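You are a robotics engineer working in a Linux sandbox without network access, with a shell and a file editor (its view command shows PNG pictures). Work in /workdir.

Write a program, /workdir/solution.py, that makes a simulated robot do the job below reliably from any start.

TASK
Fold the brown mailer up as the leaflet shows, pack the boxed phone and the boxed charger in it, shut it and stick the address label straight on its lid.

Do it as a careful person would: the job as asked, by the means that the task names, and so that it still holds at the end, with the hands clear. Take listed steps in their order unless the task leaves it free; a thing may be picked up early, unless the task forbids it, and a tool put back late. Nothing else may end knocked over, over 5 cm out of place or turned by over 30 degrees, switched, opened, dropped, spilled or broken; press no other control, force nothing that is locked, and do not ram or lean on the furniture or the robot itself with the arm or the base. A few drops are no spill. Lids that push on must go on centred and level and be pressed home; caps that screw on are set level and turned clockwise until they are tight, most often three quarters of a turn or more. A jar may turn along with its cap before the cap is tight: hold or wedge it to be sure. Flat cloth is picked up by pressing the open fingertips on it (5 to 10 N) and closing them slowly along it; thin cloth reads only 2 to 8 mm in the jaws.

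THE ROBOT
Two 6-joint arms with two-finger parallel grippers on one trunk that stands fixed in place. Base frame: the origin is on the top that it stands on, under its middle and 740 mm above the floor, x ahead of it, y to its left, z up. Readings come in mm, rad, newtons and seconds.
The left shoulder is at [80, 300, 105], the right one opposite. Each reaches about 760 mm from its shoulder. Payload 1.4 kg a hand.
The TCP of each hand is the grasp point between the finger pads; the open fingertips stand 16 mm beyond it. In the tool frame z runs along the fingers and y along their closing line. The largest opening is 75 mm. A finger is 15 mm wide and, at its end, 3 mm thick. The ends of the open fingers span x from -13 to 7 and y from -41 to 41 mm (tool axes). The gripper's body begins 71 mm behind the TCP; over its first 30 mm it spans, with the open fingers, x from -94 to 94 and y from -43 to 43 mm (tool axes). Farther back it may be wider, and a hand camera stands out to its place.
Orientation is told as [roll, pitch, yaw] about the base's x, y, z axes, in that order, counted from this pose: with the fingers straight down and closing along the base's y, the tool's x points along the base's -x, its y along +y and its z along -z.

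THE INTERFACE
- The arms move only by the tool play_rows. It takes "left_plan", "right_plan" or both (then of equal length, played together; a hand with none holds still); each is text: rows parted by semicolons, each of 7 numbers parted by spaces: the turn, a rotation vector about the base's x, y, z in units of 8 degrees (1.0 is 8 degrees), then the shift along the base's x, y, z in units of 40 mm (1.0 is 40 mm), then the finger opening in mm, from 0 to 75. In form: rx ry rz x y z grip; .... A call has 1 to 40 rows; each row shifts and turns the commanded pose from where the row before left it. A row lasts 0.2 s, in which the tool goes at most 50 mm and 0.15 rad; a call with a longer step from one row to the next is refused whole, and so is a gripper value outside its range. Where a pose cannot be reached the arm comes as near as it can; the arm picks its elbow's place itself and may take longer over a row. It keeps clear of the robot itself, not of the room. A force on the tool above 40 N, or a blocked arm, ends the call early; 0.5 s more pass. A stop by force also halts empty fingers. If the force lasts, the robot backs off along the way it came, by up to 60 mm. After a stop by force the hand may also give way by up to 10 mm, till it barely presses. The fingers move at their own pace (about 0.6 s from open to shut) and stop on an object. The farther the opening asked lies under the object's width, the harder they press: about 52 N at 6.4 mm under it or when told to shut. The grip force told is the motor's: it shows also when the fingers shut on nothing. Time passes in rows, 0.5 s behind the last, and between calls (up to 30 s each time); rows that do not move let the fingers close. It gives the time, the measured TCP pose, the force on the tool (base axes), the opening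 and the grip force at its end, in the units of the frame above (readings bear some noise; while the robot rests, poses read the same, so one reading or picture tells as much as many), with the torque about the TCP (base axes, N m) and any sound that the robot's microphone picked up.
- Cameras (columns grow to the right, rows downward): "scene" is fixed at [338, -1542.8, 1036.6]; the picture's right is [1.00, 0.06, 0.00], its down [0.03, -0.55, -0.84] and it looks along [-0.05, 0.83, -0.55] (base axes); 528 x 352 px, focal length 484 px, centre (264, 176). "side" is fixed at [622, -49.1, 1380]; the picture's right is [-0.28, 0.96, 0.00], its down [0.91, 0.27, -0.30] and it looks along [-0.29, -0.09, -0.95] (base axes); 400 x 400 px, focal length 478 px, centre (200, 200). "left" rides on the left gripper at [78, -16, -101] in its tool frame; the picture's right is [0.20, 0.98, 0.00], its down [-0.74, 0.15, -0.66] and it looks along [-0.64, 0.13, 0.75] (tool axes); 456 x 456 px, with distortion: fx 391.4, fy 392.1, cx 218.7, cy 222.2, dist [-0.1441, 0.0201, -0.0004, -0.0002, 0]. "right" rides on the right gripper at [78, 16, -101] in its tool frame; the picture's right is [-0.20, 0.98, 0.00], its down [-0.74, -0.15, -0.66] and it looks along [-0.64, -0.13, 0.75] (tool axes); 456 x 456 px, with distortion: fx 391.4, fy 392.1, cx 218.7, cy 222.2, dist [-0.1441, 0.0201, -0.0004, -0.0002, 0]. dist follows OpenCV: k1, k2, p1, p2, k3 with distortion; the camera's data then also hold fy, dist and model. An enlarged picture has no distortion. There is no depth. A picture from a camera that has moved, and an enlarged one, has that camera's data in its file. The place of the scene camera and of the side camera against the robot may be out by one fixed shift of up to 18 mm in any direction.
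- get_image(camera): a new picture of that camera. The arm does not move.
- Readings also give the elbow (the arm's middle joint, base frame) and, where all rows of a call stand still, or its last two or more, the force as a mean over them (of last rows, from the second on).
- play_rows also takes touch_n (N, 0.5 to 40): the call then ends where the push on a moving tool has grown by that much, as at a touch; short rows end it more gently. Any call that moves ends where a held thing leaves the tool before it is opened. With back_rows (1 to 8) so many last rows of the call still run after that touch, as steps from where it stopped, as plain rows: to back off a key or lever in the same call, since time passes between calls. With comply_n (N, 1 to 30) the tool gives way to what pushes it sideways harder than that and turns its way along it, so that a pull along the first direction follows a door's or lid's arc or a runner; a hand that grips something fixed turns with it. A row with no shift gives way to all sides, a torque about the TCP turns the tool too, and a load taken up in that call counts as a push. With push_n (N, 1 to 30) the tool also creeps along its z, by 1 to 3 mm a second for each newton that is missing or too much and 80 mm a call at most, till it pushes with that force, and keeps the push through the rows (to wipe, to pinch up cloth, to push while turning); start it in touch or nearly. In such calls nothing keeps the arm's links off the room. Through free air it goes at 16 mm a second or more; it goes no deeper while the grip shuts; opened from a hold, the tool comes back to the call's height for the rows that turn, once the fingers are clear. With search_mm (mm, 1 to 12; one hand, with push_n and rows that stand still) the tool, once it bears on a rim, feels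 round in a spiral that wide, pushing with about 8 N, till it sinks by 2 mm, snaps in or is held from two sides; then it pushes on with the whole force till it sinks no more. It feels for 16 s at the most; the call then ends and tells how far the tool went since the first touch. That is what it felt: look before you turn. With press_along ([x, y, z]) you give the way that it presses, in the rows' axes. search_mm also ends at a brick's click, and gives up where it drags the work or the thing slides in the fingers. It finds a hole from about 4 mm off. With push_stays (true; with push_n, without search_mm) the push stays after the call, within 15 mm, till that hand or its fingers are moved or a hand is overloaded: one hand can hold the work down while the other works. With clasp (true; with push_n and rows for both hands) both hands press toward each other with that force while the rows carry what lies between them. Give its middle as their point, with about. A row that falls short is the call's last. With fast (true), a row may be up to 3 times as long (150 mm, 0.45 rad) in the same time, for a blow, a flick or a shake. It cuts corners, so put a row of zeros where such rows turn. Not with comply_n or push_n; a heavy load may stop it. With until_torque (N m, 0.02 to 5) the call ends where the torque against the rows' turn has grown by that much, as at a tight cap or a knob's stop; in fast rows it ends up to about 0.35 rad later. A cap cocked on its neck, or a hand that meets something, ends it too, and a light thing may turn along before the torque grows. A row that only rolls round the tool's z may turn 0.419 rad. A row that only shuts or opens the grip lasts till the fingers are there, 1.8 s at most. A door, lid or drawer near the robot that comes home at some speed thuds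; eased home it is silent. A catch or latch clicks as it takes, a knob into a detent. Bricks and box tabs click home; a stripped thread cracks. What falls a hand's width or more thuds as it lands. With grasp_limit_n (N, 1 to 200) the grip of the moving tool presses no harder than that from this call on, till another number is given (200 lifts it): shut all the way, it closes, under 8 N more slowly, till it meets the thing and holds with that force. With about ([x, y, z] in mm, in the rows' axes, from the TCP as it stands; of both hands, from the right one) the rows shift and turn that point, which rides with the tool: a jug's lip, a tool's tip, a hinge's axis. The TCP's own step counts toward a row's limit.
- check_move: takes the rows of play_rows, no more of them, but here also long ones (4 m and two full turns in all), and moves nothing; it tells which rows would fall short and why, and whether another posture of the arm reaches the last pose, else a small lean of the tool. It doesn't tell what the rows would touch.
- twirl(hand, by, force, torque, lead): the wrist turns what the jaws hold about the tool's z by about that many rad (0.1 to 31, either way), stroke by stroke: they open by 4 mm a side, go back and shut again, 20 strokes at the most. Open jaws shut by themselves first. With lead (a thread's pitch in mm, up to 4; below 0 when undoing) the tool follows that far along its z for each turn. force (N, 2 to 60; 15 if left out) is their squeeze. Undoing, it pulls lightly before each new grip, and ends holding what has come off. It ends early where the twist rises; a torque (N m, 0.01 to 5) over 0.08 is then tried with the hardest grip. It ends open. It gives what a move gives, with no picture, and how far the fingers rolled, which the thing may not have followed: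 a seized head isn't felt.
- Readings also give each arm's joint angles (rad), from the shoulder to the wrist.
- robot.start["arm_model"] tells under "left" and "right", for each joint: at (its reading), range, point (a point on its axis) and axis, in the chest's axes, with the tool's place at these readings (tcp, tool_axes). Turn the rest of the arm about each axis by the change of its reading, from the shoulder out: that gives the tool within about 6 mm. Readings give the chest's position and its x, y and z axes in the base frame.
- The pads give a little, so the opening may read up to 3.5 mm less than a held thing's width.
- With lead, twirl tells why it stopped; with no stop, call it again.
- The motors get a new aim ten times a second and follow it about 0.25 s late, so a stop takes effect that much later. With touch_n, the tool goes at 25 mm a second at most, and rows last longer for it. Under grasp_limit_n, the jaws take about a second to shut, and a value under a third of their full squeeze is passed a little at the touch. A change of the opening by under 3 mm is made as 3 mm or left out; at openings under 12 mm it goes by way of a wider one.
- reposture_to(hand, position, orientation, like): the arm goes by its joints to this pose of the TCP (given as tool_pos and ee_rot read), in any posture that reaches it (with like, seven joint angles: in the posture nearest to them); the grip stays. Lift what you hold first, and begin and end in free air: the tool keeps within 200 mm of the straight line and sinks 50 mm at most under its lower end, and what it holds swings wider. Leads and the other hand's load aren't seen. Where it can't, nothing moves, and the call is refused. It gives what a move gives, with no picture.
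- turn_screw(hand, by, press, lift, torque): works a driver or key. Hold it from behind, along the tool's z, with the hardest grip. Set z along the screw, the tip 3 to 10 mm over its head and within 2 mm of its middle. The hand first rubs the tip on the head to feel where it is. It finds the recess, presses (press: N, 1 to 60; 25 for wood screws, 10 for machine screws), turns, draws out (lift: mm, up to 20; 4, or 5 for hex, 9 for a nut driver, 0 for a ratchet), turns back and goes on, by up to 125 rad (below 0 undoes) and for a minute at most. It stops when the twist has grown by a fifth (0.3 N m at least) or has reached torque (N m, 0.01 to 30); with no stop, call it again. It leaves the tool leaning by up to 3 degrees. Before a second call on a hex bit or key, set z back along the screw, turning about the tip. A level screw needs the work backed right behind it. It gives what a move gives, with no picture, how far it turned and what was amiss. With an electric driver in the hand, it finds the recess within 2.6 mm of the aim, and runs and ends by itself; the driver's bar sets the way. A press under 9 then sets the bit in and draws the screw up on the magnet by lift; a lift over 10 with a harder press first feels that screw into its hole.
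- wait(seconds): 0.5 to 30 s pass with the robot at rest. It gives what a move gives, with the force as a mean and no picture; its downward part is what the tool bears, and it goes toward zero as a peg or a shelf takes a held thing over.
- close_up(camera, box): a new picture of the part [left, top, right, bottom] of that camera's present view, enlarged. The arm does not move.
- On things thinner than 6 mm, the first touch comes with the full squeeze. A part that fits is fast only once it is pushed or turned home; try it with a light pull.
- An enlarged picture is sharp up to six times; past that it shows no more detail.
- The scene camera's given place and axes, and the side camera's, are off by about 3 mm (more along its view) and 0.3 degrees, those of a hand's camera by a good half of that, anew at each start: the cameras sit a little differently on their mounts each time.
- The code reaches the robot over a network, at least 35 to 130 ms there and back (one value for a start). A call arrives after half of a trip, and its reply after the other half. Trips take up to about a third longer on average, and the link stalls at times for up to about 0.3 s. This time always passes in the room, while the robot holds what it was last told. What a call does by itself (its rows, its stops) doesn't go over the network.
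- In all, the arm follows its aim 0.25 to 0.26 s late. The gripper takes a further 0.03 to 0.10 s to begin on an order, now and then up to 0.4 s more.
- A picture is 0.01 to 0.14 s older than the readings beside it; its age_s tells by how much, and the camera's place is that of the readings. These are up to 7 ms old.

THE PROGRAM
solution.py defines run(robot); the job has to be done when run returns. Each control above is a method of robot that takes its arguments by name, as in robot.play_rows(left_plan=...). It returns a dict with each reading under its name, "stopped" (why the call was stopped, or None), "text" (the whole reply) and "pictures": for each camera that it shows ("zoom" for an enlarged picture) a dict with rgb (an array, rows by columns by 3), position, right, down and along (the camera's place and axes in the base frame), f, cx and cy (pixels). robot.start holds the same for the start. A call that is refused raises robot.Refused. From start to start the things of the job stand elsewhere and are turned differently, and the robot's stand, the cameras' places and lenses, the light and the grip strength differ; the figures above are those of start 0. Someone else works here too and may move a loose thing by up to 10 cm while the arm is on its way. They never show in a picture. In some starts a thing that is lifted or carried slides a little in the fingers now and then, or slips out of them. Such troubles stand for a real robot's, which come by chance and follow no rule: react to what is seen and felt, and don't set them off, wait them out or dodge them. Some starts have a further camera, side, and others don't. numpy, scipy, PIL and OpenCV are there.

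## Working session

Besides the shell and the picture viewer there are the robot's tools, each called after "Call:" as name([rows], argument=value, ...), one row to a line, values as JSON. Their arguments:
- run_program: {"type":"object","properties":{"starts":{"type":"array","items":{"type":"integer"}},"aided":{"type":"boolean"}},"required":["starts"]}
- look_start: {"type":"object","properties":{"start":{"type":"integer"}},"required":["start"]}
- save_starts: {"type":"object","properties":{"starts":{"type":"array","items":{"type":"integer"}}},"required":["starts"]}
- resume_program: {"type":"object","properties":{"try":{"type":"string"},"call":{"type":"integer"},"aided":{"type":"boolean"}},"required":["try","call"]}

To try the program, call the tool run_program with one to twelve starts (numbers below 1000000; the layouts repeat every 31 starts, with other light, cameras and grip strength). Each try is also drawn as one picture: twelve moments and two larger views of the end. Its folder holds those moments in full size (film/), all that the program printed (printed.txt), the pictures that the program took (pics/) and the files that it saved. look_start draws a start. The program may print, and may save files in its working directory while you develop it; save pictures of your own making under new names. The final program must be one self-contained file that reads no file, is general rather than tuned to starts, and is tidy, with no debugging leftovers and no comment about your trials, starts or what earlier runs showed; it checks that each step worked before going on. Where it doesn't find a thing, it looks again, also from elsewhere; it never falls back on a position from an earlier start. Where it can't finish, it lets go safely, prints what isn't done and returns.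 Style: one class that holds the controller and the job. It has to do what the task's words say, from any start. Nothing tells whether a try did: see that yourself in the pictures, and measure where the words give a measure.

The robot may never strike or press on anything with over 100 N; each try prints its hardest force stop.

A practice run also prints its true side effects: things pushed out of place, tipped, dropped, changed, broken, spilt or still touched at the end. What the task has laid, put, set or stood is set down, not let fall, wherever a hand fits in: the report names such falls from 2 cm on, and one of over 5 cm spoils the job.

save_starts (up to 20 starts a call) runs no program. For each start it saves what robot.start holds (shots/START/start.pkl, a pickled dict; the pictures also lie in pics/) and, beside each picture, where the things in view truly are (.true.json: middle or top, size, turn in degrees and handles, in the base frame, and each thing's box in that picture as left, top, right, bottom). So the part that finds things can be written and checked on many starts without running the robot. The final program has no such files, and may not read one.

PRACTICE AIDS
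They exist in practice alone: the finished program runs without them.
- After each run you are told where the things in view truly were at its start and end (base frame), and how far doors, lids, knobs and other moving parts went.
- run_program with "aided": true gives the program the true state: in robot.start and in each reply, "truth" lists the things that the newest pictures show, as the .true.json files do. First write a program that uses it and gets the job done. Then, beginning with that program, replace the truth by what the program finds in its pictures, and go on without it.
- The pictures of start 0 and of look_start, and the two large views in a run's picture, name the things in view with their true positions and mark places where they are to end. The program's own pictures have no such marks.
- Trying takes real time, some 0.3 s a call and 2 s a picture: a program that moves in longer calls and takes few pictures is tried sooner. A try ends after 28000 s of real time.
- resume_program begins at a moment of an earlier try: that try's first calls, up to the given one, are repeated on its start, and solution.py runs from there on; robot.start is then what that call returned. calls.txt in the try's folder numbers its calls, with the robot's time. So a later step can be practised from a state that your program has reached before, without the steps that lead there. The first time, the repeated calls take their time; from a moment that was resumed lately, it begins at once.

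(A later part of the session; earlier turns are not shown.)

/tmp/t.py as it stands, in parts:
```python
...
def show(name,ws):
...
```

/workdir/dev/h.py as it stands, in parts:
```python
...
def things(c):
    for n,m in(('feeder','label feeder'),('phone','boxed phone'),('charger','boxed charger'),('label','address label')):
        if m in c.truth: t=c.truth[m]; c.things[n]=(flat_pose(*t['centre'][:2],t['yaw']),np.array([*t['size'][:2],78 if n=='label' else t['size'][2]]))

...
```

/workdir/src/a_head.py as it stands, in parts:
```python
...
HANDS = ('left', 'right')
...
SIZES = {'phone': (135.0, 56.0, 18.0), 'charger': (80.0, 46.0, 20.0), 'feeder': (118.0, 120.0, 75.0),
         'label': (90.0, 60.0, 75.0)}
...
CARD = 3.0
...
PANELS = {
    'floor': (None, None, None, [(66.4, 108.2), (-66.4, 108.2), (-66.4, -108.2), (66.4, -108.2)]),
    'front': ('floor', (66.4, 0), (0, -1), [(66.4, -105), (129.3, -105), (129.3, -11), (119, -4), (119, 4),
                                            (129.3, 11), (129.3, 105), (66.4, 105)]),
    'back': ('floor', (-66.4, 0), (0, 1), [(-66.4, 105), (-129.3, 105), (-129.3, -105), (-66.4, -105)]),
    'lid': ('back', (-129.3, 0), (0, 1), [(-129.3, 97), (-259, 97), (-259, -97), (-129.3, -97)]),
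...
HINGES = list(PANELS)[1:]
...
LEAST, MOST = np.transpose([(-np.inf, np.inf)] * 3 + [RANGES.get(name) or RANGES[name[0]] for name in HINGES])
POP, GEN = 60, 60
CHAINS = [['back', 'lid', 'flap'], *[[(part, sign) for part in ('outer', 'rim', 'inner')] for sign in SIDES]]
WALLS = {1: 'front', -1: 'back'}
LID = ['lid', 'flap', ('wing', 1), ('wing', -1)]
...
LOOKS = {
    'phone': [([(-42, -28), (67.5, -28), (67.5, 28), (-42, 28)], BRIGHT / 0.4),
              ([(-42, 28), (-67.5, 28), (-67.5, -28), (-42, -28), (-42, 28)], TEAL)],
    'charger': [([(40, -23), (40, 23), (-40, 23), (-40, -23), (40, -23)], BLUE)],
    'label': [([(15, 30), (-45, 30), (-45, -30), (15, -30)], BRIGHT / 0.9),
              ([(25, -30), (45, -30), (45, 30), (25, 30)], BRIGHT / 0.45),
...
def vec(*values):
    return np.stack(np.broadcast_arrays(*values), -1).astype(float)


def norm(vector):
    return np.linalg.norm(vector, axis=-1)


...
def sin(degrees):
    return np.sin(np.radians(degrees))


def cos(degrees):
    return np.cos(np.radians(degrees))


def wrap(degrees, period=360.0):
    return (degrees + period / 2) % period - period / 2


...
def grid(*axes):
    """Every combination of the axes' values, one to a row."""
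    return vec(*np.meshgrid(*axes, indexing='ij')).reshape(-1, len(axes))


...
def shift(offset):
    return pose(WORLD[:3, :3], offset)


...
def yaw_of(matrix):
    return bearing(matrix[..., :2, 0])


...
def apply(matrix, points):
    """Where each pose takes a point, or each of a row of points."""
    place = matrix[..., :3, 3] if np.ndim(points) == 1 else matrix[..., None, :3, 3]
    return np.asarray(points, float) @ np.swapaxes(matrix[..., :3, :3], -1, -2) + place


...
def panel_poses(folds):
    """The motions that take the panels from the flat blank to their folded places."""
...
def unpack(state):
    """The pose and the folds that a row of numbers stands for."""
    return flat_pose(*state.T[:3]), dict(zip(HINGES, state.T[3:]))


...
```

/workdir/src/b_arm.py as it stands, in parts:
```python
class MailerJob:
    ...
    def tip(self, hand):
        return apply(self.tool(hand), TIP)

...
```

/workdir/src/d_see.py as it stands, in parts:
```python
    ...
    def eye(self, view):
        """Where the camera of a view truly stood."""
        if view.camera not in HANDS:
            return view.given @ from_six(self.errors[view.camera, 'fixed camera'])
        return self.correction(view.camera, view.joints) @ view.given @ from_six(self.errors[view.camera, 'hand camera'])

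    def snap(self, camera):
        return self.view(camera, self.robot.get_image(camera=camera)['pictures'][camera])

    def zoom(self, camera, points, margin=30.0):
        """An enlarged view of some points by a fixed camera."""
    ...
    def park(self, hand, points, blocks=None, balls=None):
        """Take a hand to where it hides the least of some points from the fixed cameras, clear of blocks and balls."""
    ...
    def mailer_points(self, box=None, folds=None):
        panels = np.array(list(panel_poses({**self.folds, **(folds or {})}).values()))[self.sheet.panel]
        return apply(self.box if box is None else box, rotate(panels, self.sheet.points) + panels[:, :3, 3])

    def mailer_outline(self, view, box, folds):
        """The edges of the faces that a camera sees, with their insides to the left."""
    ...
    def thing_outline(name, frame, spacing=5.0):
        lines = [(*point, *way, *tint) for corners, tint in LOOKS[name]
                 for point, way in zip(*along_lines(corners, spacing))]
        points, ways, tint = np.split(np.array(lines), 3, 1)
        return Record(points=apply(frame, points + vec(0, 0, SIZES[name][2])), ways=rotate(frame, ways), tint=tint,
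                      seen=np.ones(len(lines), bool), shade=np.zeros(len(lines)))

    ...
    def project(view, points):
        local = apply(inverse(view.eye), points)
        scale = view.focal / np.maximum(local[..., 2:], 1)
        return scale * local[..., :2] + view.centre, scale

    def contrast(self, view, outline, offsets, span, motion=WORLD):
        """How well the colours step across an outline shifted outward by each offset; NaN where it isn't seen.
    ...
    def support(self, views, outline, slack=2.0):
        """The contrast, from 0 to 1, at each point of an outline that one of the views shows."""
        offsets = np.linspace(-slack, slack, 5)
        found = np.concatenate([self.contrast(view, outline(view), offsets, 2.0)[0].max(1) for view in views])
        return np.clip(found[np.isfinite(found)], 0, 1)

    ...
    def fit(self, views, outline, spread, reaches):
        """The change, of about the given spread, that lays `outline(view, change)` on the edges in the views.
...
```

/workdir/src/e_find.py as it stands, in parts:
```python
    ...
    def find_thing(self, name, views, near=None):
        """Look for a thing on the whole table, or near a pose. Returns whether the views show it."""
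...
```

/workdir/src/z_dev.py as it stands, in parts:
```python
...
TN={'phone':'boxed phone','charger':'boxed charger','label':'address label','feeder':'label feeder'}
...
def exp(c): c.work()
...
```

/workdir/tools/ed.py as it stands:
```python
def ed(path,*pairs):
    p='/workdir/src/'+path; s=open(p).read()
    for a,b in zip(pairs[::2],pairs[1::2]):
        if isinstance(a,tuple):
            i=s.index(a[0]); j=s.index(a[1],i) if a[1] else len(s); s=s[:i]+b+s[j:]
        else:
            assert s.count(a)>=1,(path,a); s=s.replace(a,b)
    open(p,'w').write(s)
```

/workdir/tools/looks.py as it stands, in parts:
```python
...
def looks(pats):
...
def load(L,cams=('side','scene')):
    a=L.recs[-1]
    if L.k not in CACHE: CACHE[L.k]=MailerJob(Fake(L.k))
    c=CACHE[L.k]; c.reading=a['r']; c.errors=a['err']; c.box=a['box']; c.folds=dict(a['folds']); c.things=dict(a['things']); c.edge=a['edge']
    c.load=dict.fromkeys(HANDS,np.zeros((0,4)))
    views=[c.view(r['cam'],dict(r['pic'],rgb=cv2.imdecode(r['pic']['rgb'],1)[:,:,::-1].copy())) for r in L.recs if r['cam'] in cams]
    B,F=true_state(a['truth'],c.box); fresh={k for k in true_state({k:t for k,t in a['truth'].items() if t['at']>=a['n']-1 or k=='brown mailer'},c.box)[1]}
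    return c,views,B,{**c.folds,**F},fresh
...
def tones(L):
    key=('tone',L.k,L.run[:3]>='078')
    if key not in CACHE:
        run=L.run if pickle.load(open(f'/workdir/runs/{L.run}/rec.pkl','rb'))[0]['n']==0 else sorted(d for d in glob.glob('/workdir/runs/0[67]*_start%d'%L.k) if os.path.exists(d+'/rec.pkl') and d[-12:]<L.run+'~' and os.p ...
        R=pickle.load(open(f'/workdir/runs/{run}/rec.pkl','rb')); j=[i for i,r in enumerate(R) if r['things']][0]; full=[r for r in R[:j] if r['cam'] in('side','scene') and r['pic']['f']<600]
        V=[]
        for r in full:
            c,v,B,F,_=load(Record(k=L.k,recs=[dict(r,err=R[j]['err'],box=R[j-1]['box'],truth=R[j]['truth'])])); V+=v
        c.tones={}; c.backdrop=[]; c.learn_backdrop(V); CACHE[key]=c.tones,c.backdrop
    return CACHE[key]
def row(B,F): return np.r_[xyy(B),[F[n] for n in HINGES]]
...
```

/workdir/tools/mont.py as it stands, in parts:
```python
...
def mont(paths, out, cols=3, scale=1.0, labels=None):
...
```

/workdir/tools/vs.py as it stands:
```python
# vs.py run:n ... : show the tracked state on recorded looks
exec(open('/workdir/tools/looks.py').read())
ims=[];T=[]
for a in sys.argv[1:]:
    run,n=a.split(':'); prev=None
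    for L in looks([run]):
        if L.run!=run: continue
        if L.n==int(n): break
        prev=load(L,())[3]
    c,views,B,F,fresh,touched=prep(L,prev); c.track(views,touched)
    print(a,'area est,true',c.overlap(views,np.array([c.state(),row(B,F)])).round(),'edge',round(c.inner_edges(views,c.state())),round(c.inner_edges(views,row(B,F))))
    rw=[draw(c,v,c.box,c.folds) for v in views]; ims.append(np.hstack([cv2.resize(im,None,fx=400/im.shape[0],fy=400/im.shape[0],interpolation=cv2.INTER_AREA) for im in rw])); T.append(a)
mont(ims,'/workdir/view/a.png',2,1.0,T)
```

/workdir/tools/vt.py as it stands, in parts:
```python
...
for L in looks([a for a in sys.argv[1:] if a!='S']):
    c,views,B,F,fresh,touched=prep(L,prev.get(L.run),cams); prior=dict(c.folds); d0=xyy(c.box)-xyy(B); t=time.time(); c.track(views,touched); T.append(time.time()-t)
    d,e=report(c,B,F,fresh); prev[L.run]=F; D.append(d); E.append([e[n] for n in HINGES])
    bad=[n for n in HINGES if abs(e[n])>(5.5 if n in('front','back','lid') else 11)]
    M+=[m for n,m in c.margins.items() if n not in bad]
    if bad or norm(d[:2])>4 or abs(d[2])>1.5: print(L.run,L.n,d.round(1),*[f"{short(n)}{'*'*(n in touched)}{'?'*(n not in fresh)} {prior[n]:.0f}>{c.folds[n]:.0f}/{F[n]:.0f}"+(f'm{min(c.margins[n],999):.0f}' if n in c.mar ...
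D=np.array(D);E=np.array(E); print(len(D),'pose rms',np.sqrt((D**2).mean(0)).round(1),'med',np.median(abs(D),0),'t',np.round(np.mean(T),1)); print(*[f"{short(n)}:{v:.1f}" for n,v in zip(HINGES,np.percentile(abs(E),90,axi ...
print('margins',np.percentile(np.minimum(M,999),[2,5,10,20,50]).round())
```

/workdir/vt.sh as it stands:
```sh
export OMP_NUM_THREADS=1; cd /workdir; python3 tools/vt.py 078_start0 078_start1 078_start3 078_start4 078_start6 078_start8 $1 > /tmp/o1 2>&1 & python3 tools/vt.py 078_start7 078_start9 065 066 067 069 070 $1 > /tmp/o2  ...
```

```bash
cd /workdir; cat > /tmp/v3.py <<'E'
exec(open('/workdir/tools/looks.py').read())
ims=[];T=[]
for d in sorted(glob.glob('/workdir/runs/07[578]*')):
    R=pickle.load(open(d+'/rec.pkl','rb')); k=int(d.split('start')[-1])
    for r in R:
        if r['cam'] in HANDS and r['things']:
            c,views,*_=load(Record(k=k,recs=[r]),HANDS); v=views[0]
            name=min(LOOKS,key=lambda n:norm(c.things[n][:2,3]-c.tip(r['cam'])[:2]) if n in c.things else 1e9)
            t=r['truth'][TN[name]]; old=c.things[name]; t0=time.time(); ok=c.find_thing(name,views,old); F=c.things[name]
            sup=c.support(views,lambda _: c.thing_outline(name,F),3)
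            print(d[-10:],r['cam'],name,ok,len(sup),sup.mean().round(2),np.r_[F[:2,3]-t['centre'][:2],wrap(yaw_of(F)-t['yaw']+90*(name=='label'),180)],round(time.time()-t0,1))
            im=np.nan_to_num(np.exp(v.colour)-6,nan=60).clip(0,255).astype(np.uint8)[:,:,::-1].copy()
            for q in c.project(v,c.thing_outline(name,F).points)[0]: cv2.circle(im,tuple(int(x) for x in q),5,(0,0,255),-1)
            ims.append(cv2.resize(im,(280,280),interpolation=cv2.INTER_AREA)); T.append(d[-10:])
mont(ims,'/workdir/view/a.png',7,1.0,T)
E
OMP_NUM_THREADS=1 python3 /tmp/v3.py
```

```text
075_start2 right phone True 61 0.92 [-1.9 -0.6  0.1] 0.2
075_start2 right phone True 72 0.97 [-1.2 -1.4 -0.4] 0.2
075_start2 right charger True 50 1.0 [5.2 1.8 0.2] 0.1
077_start2 right label False 21 0.97 [0. 0. 0.] 0.2
078_start0 right phone True 74 0.98 [-1.1 -2.1 -0. ] 0.2
078_start0 right charger True 50 0.82 [ 0.9  6.3 -0.3] 0.1
078_start3 right phone True 71 0.98 [-0.2  4.8  0.1] 0.2
078_start3 right charger True 50 1.0 [-4.5 -1.8  0.1] 0.1
078_start4 right phone True 74 1.0 [1.5 1.3 0.2] 0.2
078_start4 left charger True 50 0.89 [1.5 2.8 0.5] 0.1
078_start4 left charger True 50 0.9 [0.7 1.9 0.3] 0.1
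078_start4 left charger True 50 0.88 [0.5 0.6 0.3] 0.1
078_start6 right phone True 74 0.87 [ 0.8 -2.   0.1] 0.2
078_start6 left charger True 50 0.8 [ 6.2 12.7  0.4] 0.1
078_start6 left label True 43 0.78 [ 22.4  19.3 -88.8] 0.3
078_start7 right phone True 74 0.9 [-0.7 -0.9  0.2] 0.2
078_start7 right charger True 50 0.98 [-2.9  3.9  0.4] 0.1
078_start7 right label False 21 1.0 [0. 0. 0.] 0.3
078_start8 right phone True 74 0.93 [-4.6 -1.9  0.1] 0.2
078_start8 right charger True 50 1.0 [-2.4  3.   0.5] 0.1
078_start9 right phone True 74 0.91 [-0.5  0.5 -0.5] 0.2
078_start9 right charger True 50 0.94 [-3.3  1.1 -0.2] 0.1
```

View /workdir/view/a.png

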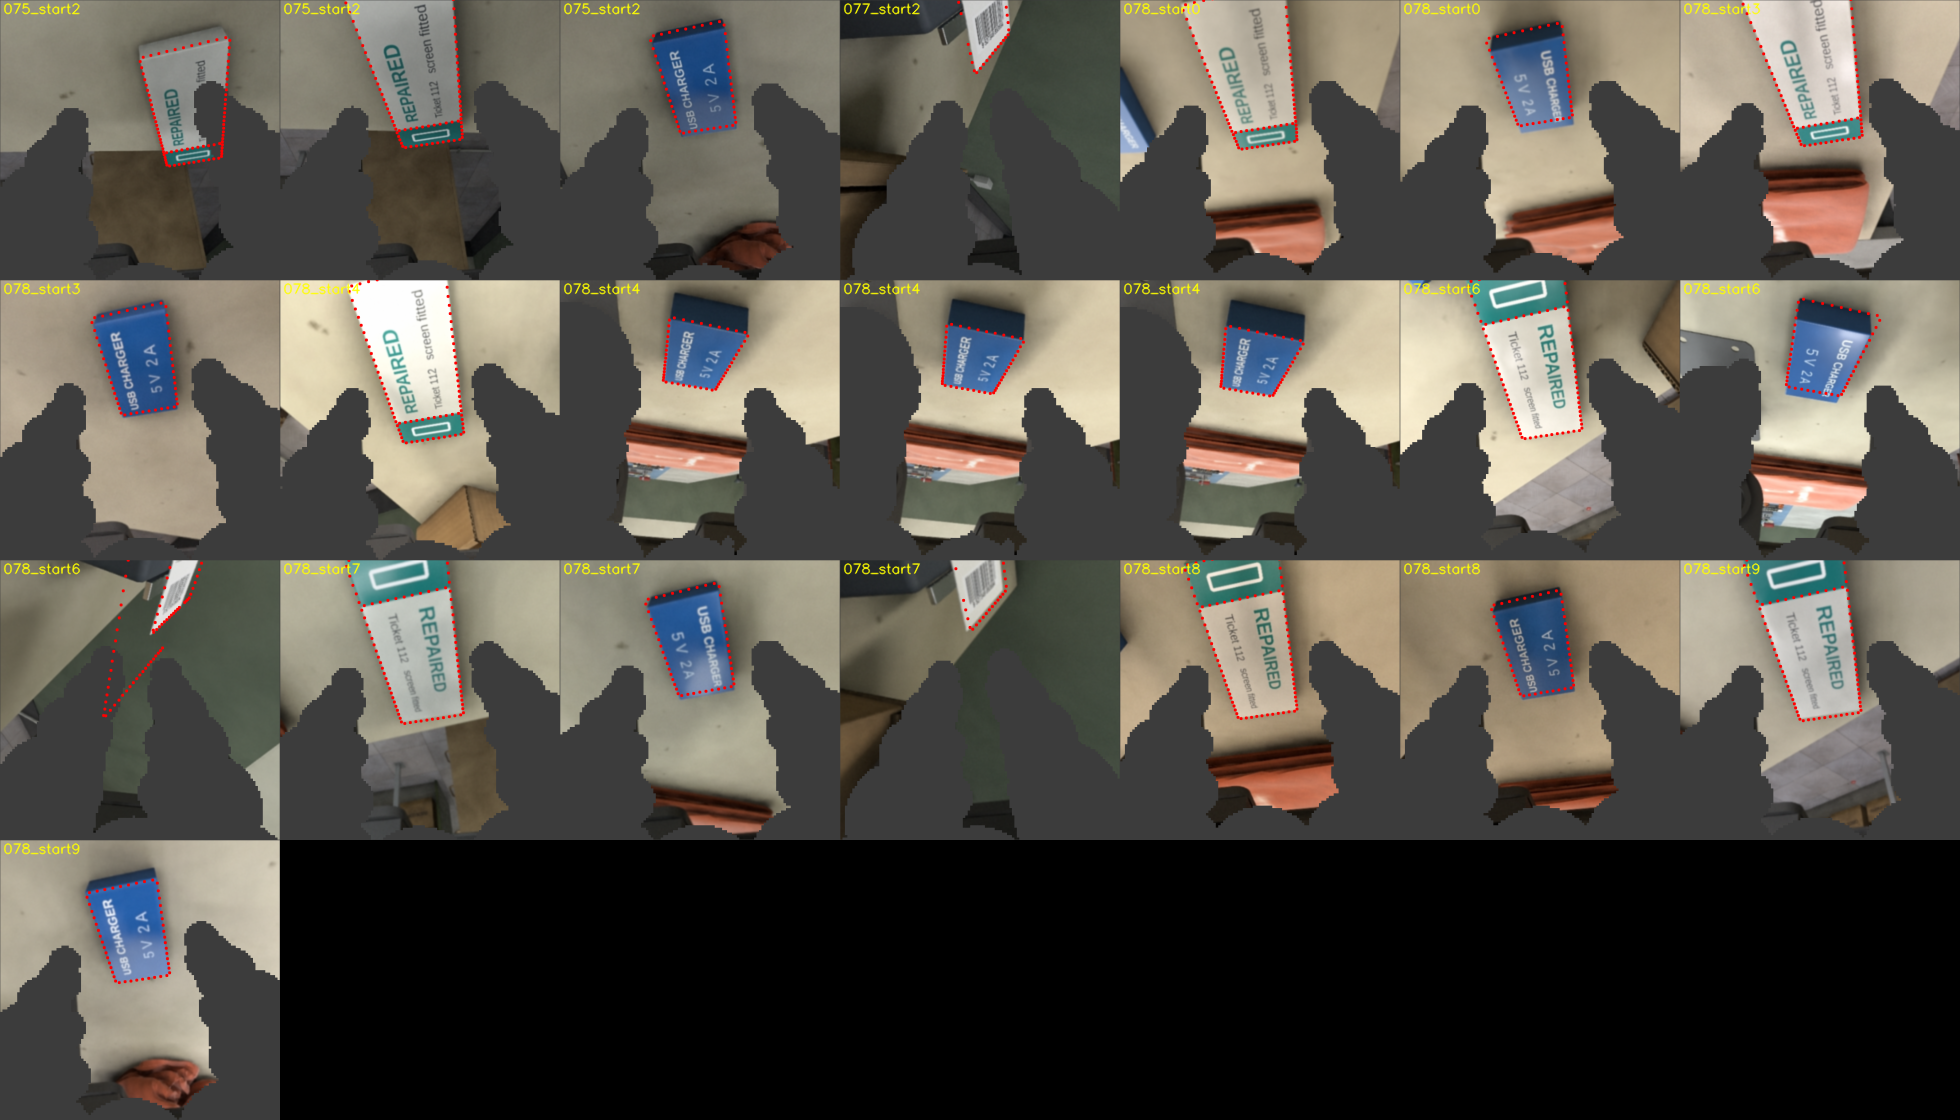

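```bash
cd /workdir; cat > src/e_look.py <<'E'

    # ---------------------------------------------------------------- keeping track of the mailer

    def state(self):
        """The mailer's place, its turn and its folds as one row of numbers."""
        return np.r_[self.box[:2, 3], yaw_of(self.box), [self.folds[name] for name in HINGES]]

    def silhouettes(self, view, states):
        """The pixels of a view's tones that the mailer covers, for each of some states."""
        boxes, folds = unpack(states)
        faces = [self.project(view, apply(boxes @ panel, vec(*np.transpose(PANELS[name][3]), z)))[0]
                 for name, panel in panel_poses(folds).items() for z in (0, CARD)]
        for corners in zip(*[np.int32(4 * face - 6) for face in faces]):
            mask = np.zeros(view.tone.shape, np.uint8)
            for face in corners:
                cv2.fillPoly(mask, [face], 1, shift=4)
            yield mask

    def learn_tone(self, view):
        """Note a camera's tone of card, and return where its view has that tone on other things than the mailer."""
        mask = next(self.silhouettes(view, self.state()[None]))
        tones = view.tone[(mask > 0) & np.isfinite(view.tone)]
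        if len(tones) > 100:
            self.tones[view.camera] = np.median(tones)
        alike = (abs(view.tone - self.tones[view.camera]) < 0.8) & (cv2.dilate(mask, np.ones((5, 5))) == 0)
        return Record(camera=view.camera, focal=view.focal, centre=view.centre, alike=alike)

    def card_map(self, view):
        """The area of card that each pixel shows; below zero for other things, and zero where it can't be told."""
        tone = view.tone - self.tones[view.camera]
        card = np.float32(np.nan_to_num(np.clip(np.minimum(5 * tone + 3, 4 - 2 * tone), -1, 1)))
        for old in self.backdrop:
            if old.camera == view.camera:
                scale = view.focal / old.focal
                warp = np.c_[np.diag(scale), (view.centre - 1.5 - scale * (old.centre - 1.5)) / 4]
                card[(cv2.warpAffine(np.float32(old.alike), warp, card.shape[::-1]) > 0.1) & (card > 0)] = 0
        feeder = self.things.get('feeder', self.box)
        if norm((feeder - view.eye)[:2, 3]) < norm((self.box - view.eye)[:2, 3]):
            corners = apply(feeder, grid((-0.55, 0.85), (-0.55, 0.55), (0, 1)) * SIZES['feeder'])
            hull = cv2.convexHull(np.int32(self.project(view, corners)[0] / 4))
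            card = np.maximum(card, cv2.fillConvexPoly(np.full_like(card, -1), hull, 0))
        size = 4 * norm((self.box - view.eye)[:3, 3]) / view.focal.mean()
        return cv2.GaussianBlur(card, (0, 0), 2.5 / size) * size ** 2

    def overlap(self, view, card, states):
        """How much card the mailer covers in a view, for each of some states."""
        return np.array([cv2.mean(card, mask)[0] * cv2.countNonZero(mask) for mask in self.silhouettes(view, states)])

    def inner_edges(self, view, state):
        """The length of a state's edges of card before card that a view shows, less those that it fails to show."""
        outline = self.mailer_outline(view, *unpack(state))
        strength, pixels, outward = self.contrast(view, outline, (-1.5, 0, 1.5), 2.0)
        seen = np.isfinite(strength.max(1))
        spots = pixels[seen] / norm(outward).mean()
        lengths = 9 / np.exp(-cdist(spots, spots, 'sqeuclidean') / 25).sum(1) * (outline.shade[seen] > 0)
        return lengths @ (np.clip(strength[seen].max(1), 0, 1) - 0.5)

    def evolve(self, score, states, loose, count=70):
        """The state with the highest score, by differential evolution of the loose parts of some states."""
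        states = np.clip(states, LEAST, MOST)
        states = states[np.argsort(-score(states))[:count]]
        scores, random = score(states), self.random
        for _ in range(count):
            leaders = states[random.choice(np.argsort(-scores)[:count // 6], count)]
            steps = leaders - states + random.permutation(states) - random.permutation(states)
            steps *= random.uniform(0.4, 0.9, (count, 1)) * (
                random.random(steps.shape) < random.uniform(0.2, 1.2, (count, 1)))
            trials = np.clip(states + steps + loose * random.normal(0, 0.4, steps.shape), LEAST, MOST)
            gains = score(trials) - scores
            states[gains > 0], scores = trials[gains > 0], scores + np.maximum(gains, 0)
        return states[scores.argmax()]

    def track(self, views, expected, touched):
        """Find the mailer's state in some views, and return whether they show it well.

        The silhouettes give most of it, and the inner edges the panels that stand before other card.
        """
        free = np.array([True] * 3 + [name not in self.fast for name in HINGES])
        loose = free & ([True] * 3 + [name in (*touched, 'lid', 'flap') for name in HINGES])
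        stiffness, cards = np.r_[5, 5, 5, np.where(loose, 20, 70)[3:]], [self.card_map(view) for view in views]
        axes = np.eye(len(free))

        def score(states):
            covered = sum(self.overlap(view, card, states) for view, card in zip(views, cards))
            return covered - np.sqrt(abs(states - expected)) @ stiffness

        wild, old = self.random.random((2, 700, 1))
        states = np.where(loose & (old < 0.3), np.r_[expected[:3], self.last_seen[3:]], expected)
        states += self.random.normal(0, 35 - 23 * axes[2], states.shape) * (self.random.random(states.shape) < wild * loose)
        state = self.evolve(score, states, loose)
        for axis in np.vstack([axes[free]] * 2):
            states = np.clip(state + np.outer(np.arange(-14, 15) * abs(np.arange(-14, 15)) / 2, axis), LEAST, MOST)
            state = states[score(states).argmax()]
        for axis in axes[3:][loose[3:]]:
            states = np.unique(np.clip(state + np.outer(np.arange(-180, 180, 4), axis), LEAST, MOST), axis=0)
            scores = score(states)
            state = max((scores[k] + 6 * sum(self.inner_edges(view, states[k]) for view in views), *states[k])
                        for k in np.flatnonzero(scores > scores.max() - 400))[1:]

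        def outline(view, change=np.zeros(free.sum())):
            return self.mailer_outline(view, *unpack(state + change @ axes[free]))

        state = np.clip(state + self.fit(views, outline, (1.5 + 1.5 * loose)[free], (4, 2.5))[0] @ axes[free], LEAST, MOST)
        self.box, self.folds = unpack(state)
        pixels, support = self.project(views[0], self.mailer_points())[0], self.support(views, outline, 3)
        self.quality = len(support), support.mean()
        within = ((pixels > 0) & (pixels < views[0].colour.shape[1::-1])).all(1).mean()
        return len(support) > 60 and support.mean() > 0.6

    def in_place(self):
        """Whether the mailer still lies where it was last seen."""
        view = self.zoom(self.fixed_cameras[0], self.mailer_points()[::6], 100)
        return self.moved_by(view) < 1500

    def moved_by(self, view):
        shifts = grid(*[(0, -15, 15, -40, 40, -80, 80)] * 2) @ np.eye(2, len(LEAST))
        covered = self.overlap(view, np.maximum(self.card_map(view), 0), self.state() + shifts)
        return covered.max() - covered[0]

    def look(self):
        points = self.mailer_points()[::6]
        for hand in HANDS:
            self.park(hand, points)
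        views = [self.zoom(camera, points) for camera in self.fixed_cameras]

    def look_at(self, name, hand):
        views = [self.snap(hand)]
E
python3 - <<'E'
exec(open('/workdir/tools/ed.py').read())
ed('a_head.py',("POP, GEN","WALLS = {"),"")
p='/workdir/tools/looks.py'; s=open(p).read()
s=s.replace("c.tones={}; c.backdrop=[]; c.learn_backdrop(V);","c.tones={}; c.backdrop=[c.learn_tone(v) for v in V];")
open(p,'w').write(s)
p='/workdir/tools/vt.py'; s=open(p).read()
s=s.replace("c.track(views,touched)","ok=c.track(views,c.state(),touched)").replace("M+=[m for n,m in c.margins.items() if n not in bad]","M+=[c.quality[1]]").replace("print('margins',np.percentile(np.minimum(M,999),[2,5,10,20,50]).round())","print('support',np.percentile(M,[0,2,5,10,50]).round(2).tolist())").replace("if bad or","if not ok or bad or").replace("print(L.run,L.n,","print(L.run,L.n,f'{c.quality[0]} {c.quality[1]:.2f}',")
open(p,'w').write(s)
p='/workdir/tools/vs.py'; s=open(p).read()
s=s.replace("c.track(views,touched)","c.track(views,c.state(),touched)").replace(s[s.index("    print(a,"):s.index("    rw=[")],"    print(a,'area est,true',sum(c.overlap(v,c.card_map(v),np.array([c.state(),row(B,F)])) for v in views).round(),'edge',[round(sum(c.inner_edges(v,q) for v in views)) for q in(c.state(),row(B,F))])\n")
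open(p,'w').write(s)
E
./vt.sh; cat > /tmp/v4.py <<'E'
exec(open('/workdir/tools/looks.py').read())
G=[];H=[]
for run in ('067_start2','070_start2','066_start3','081_start0','080_start3','078_start4'):
    L0=looks([run])[0]; T=tones(L0)
    for r in pickle.load(open(f'/workdir/runs/{run}/rec.pkl','rb'))[::2]:
        if r['cam']=='side' and r['things'] and r['pic']['f']>500:
            c,views,B,F,_=load(Record(k=L0.k,recs=[r])); c.tones,c.backdrop=T; c.box,c.folds=B,F
            G.append(c.moved_by(views[0])); a=np.random.uniform(0,360); c.box=shift((25*cos(a),25*sin(a),0))@B; H.append(c.moved_by(views[0]))
print(len(G),np.percentile(G,[50,90,98,100]),np.percentile(H,[0,2,10,50]))
E
OMP_NUM_THREADS=1 python3 /tmp/v4.py
```

```text
078_8 373 1101 0.82 [-0.4 2.4 0.2] i-? 109>109/64 
161 pose rms [1 1.6 0.3] med [0.6 1.2 0.3] t 2.5
front:2.0 back:2.1 lid:3.8 flap:3.9 fe+:1.3 be+:1.7 w+:1.7 o+:0.4 r+:0.0 i+:0.8 fe-:0.9 be-:1.3 w-:2.3 o-:1.0 r-:0.0 i-:1.1
support [0.77, 0.8, 0.82, 0.84, 0.9]
078_7 474 997 0.97 [0.3 0.9 -0 ] flap*? 90>115/88 
078_7 498 352 0.98 [-2.1 3.7 -0.7] 
078_9 342 1000 0.77 [-1.6 2.5 -0 ] o+ 1>71/50 i+ 0>0/65 
065_0 106 972 0.72 [0.1 0.4 -0.1] back* 90>99/38 lid* -22>-41/57 flap* 0>60/1 be+*? -38>-18/0 w-* 0>-13/0 
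065_2 127 907 0.86 [0.5 1.4 -0.2] lid 61>43/50 
066_2 103 883 0.69 [0.4 -0.2 -0 ] back* 90>55/25 lid* -22>14/58 flap* 0>35/1 
066_28 128 802 0.94 [1.3 1.9 -0.1] lid*? -22>10/17 
066_28 366 1004 0.88 [0.7 1 0.6] i+? 72>71/25 
066_3 299 910 0.83 [-0.2 1.2 -0.3] fe+? 92>93/74 
066_3 374 956 0.87 [-0.7 1.9 -0.5] fe+*? 74>139/90 be+* 82>106/82 
067_2 289 1121 0.86 [-0.5 1.2 -0 ] be+* 87>98/87 
067_2 422 1126 0.84 [-0.5 1.3 -0.3] be+* 87>100/87 
069_2 276 1112 0.86 [-0.2 2.1 -0.5] fe+* 96>103/89 be+* 88>100/88 
170 pose rms [0.7 1.3 0.3] med [0.5 1.1 0.2] t 2.7
front:2.0 back:2.0 lid:3.5 flap:4.0 fe+:2.2 be+:2.7 w+:1.8 o+:1.4 r+:0.0 i+:0.8 fe-:1.0 be-:1.6 w-:2.1 o-:0.6 r-:0.0 i-:1.0
support [0.69, 0.75, 0.81, 0.83, 0.89]Traceback (most recent call last):
  File "/tmp/v4.py", line 4, in <module>
    L0=looks([run])[0]; T=tones(L0)
                          ~~~~~^^^^
  File "<string>", line 33, in tones
IndexError: list index out of range
```

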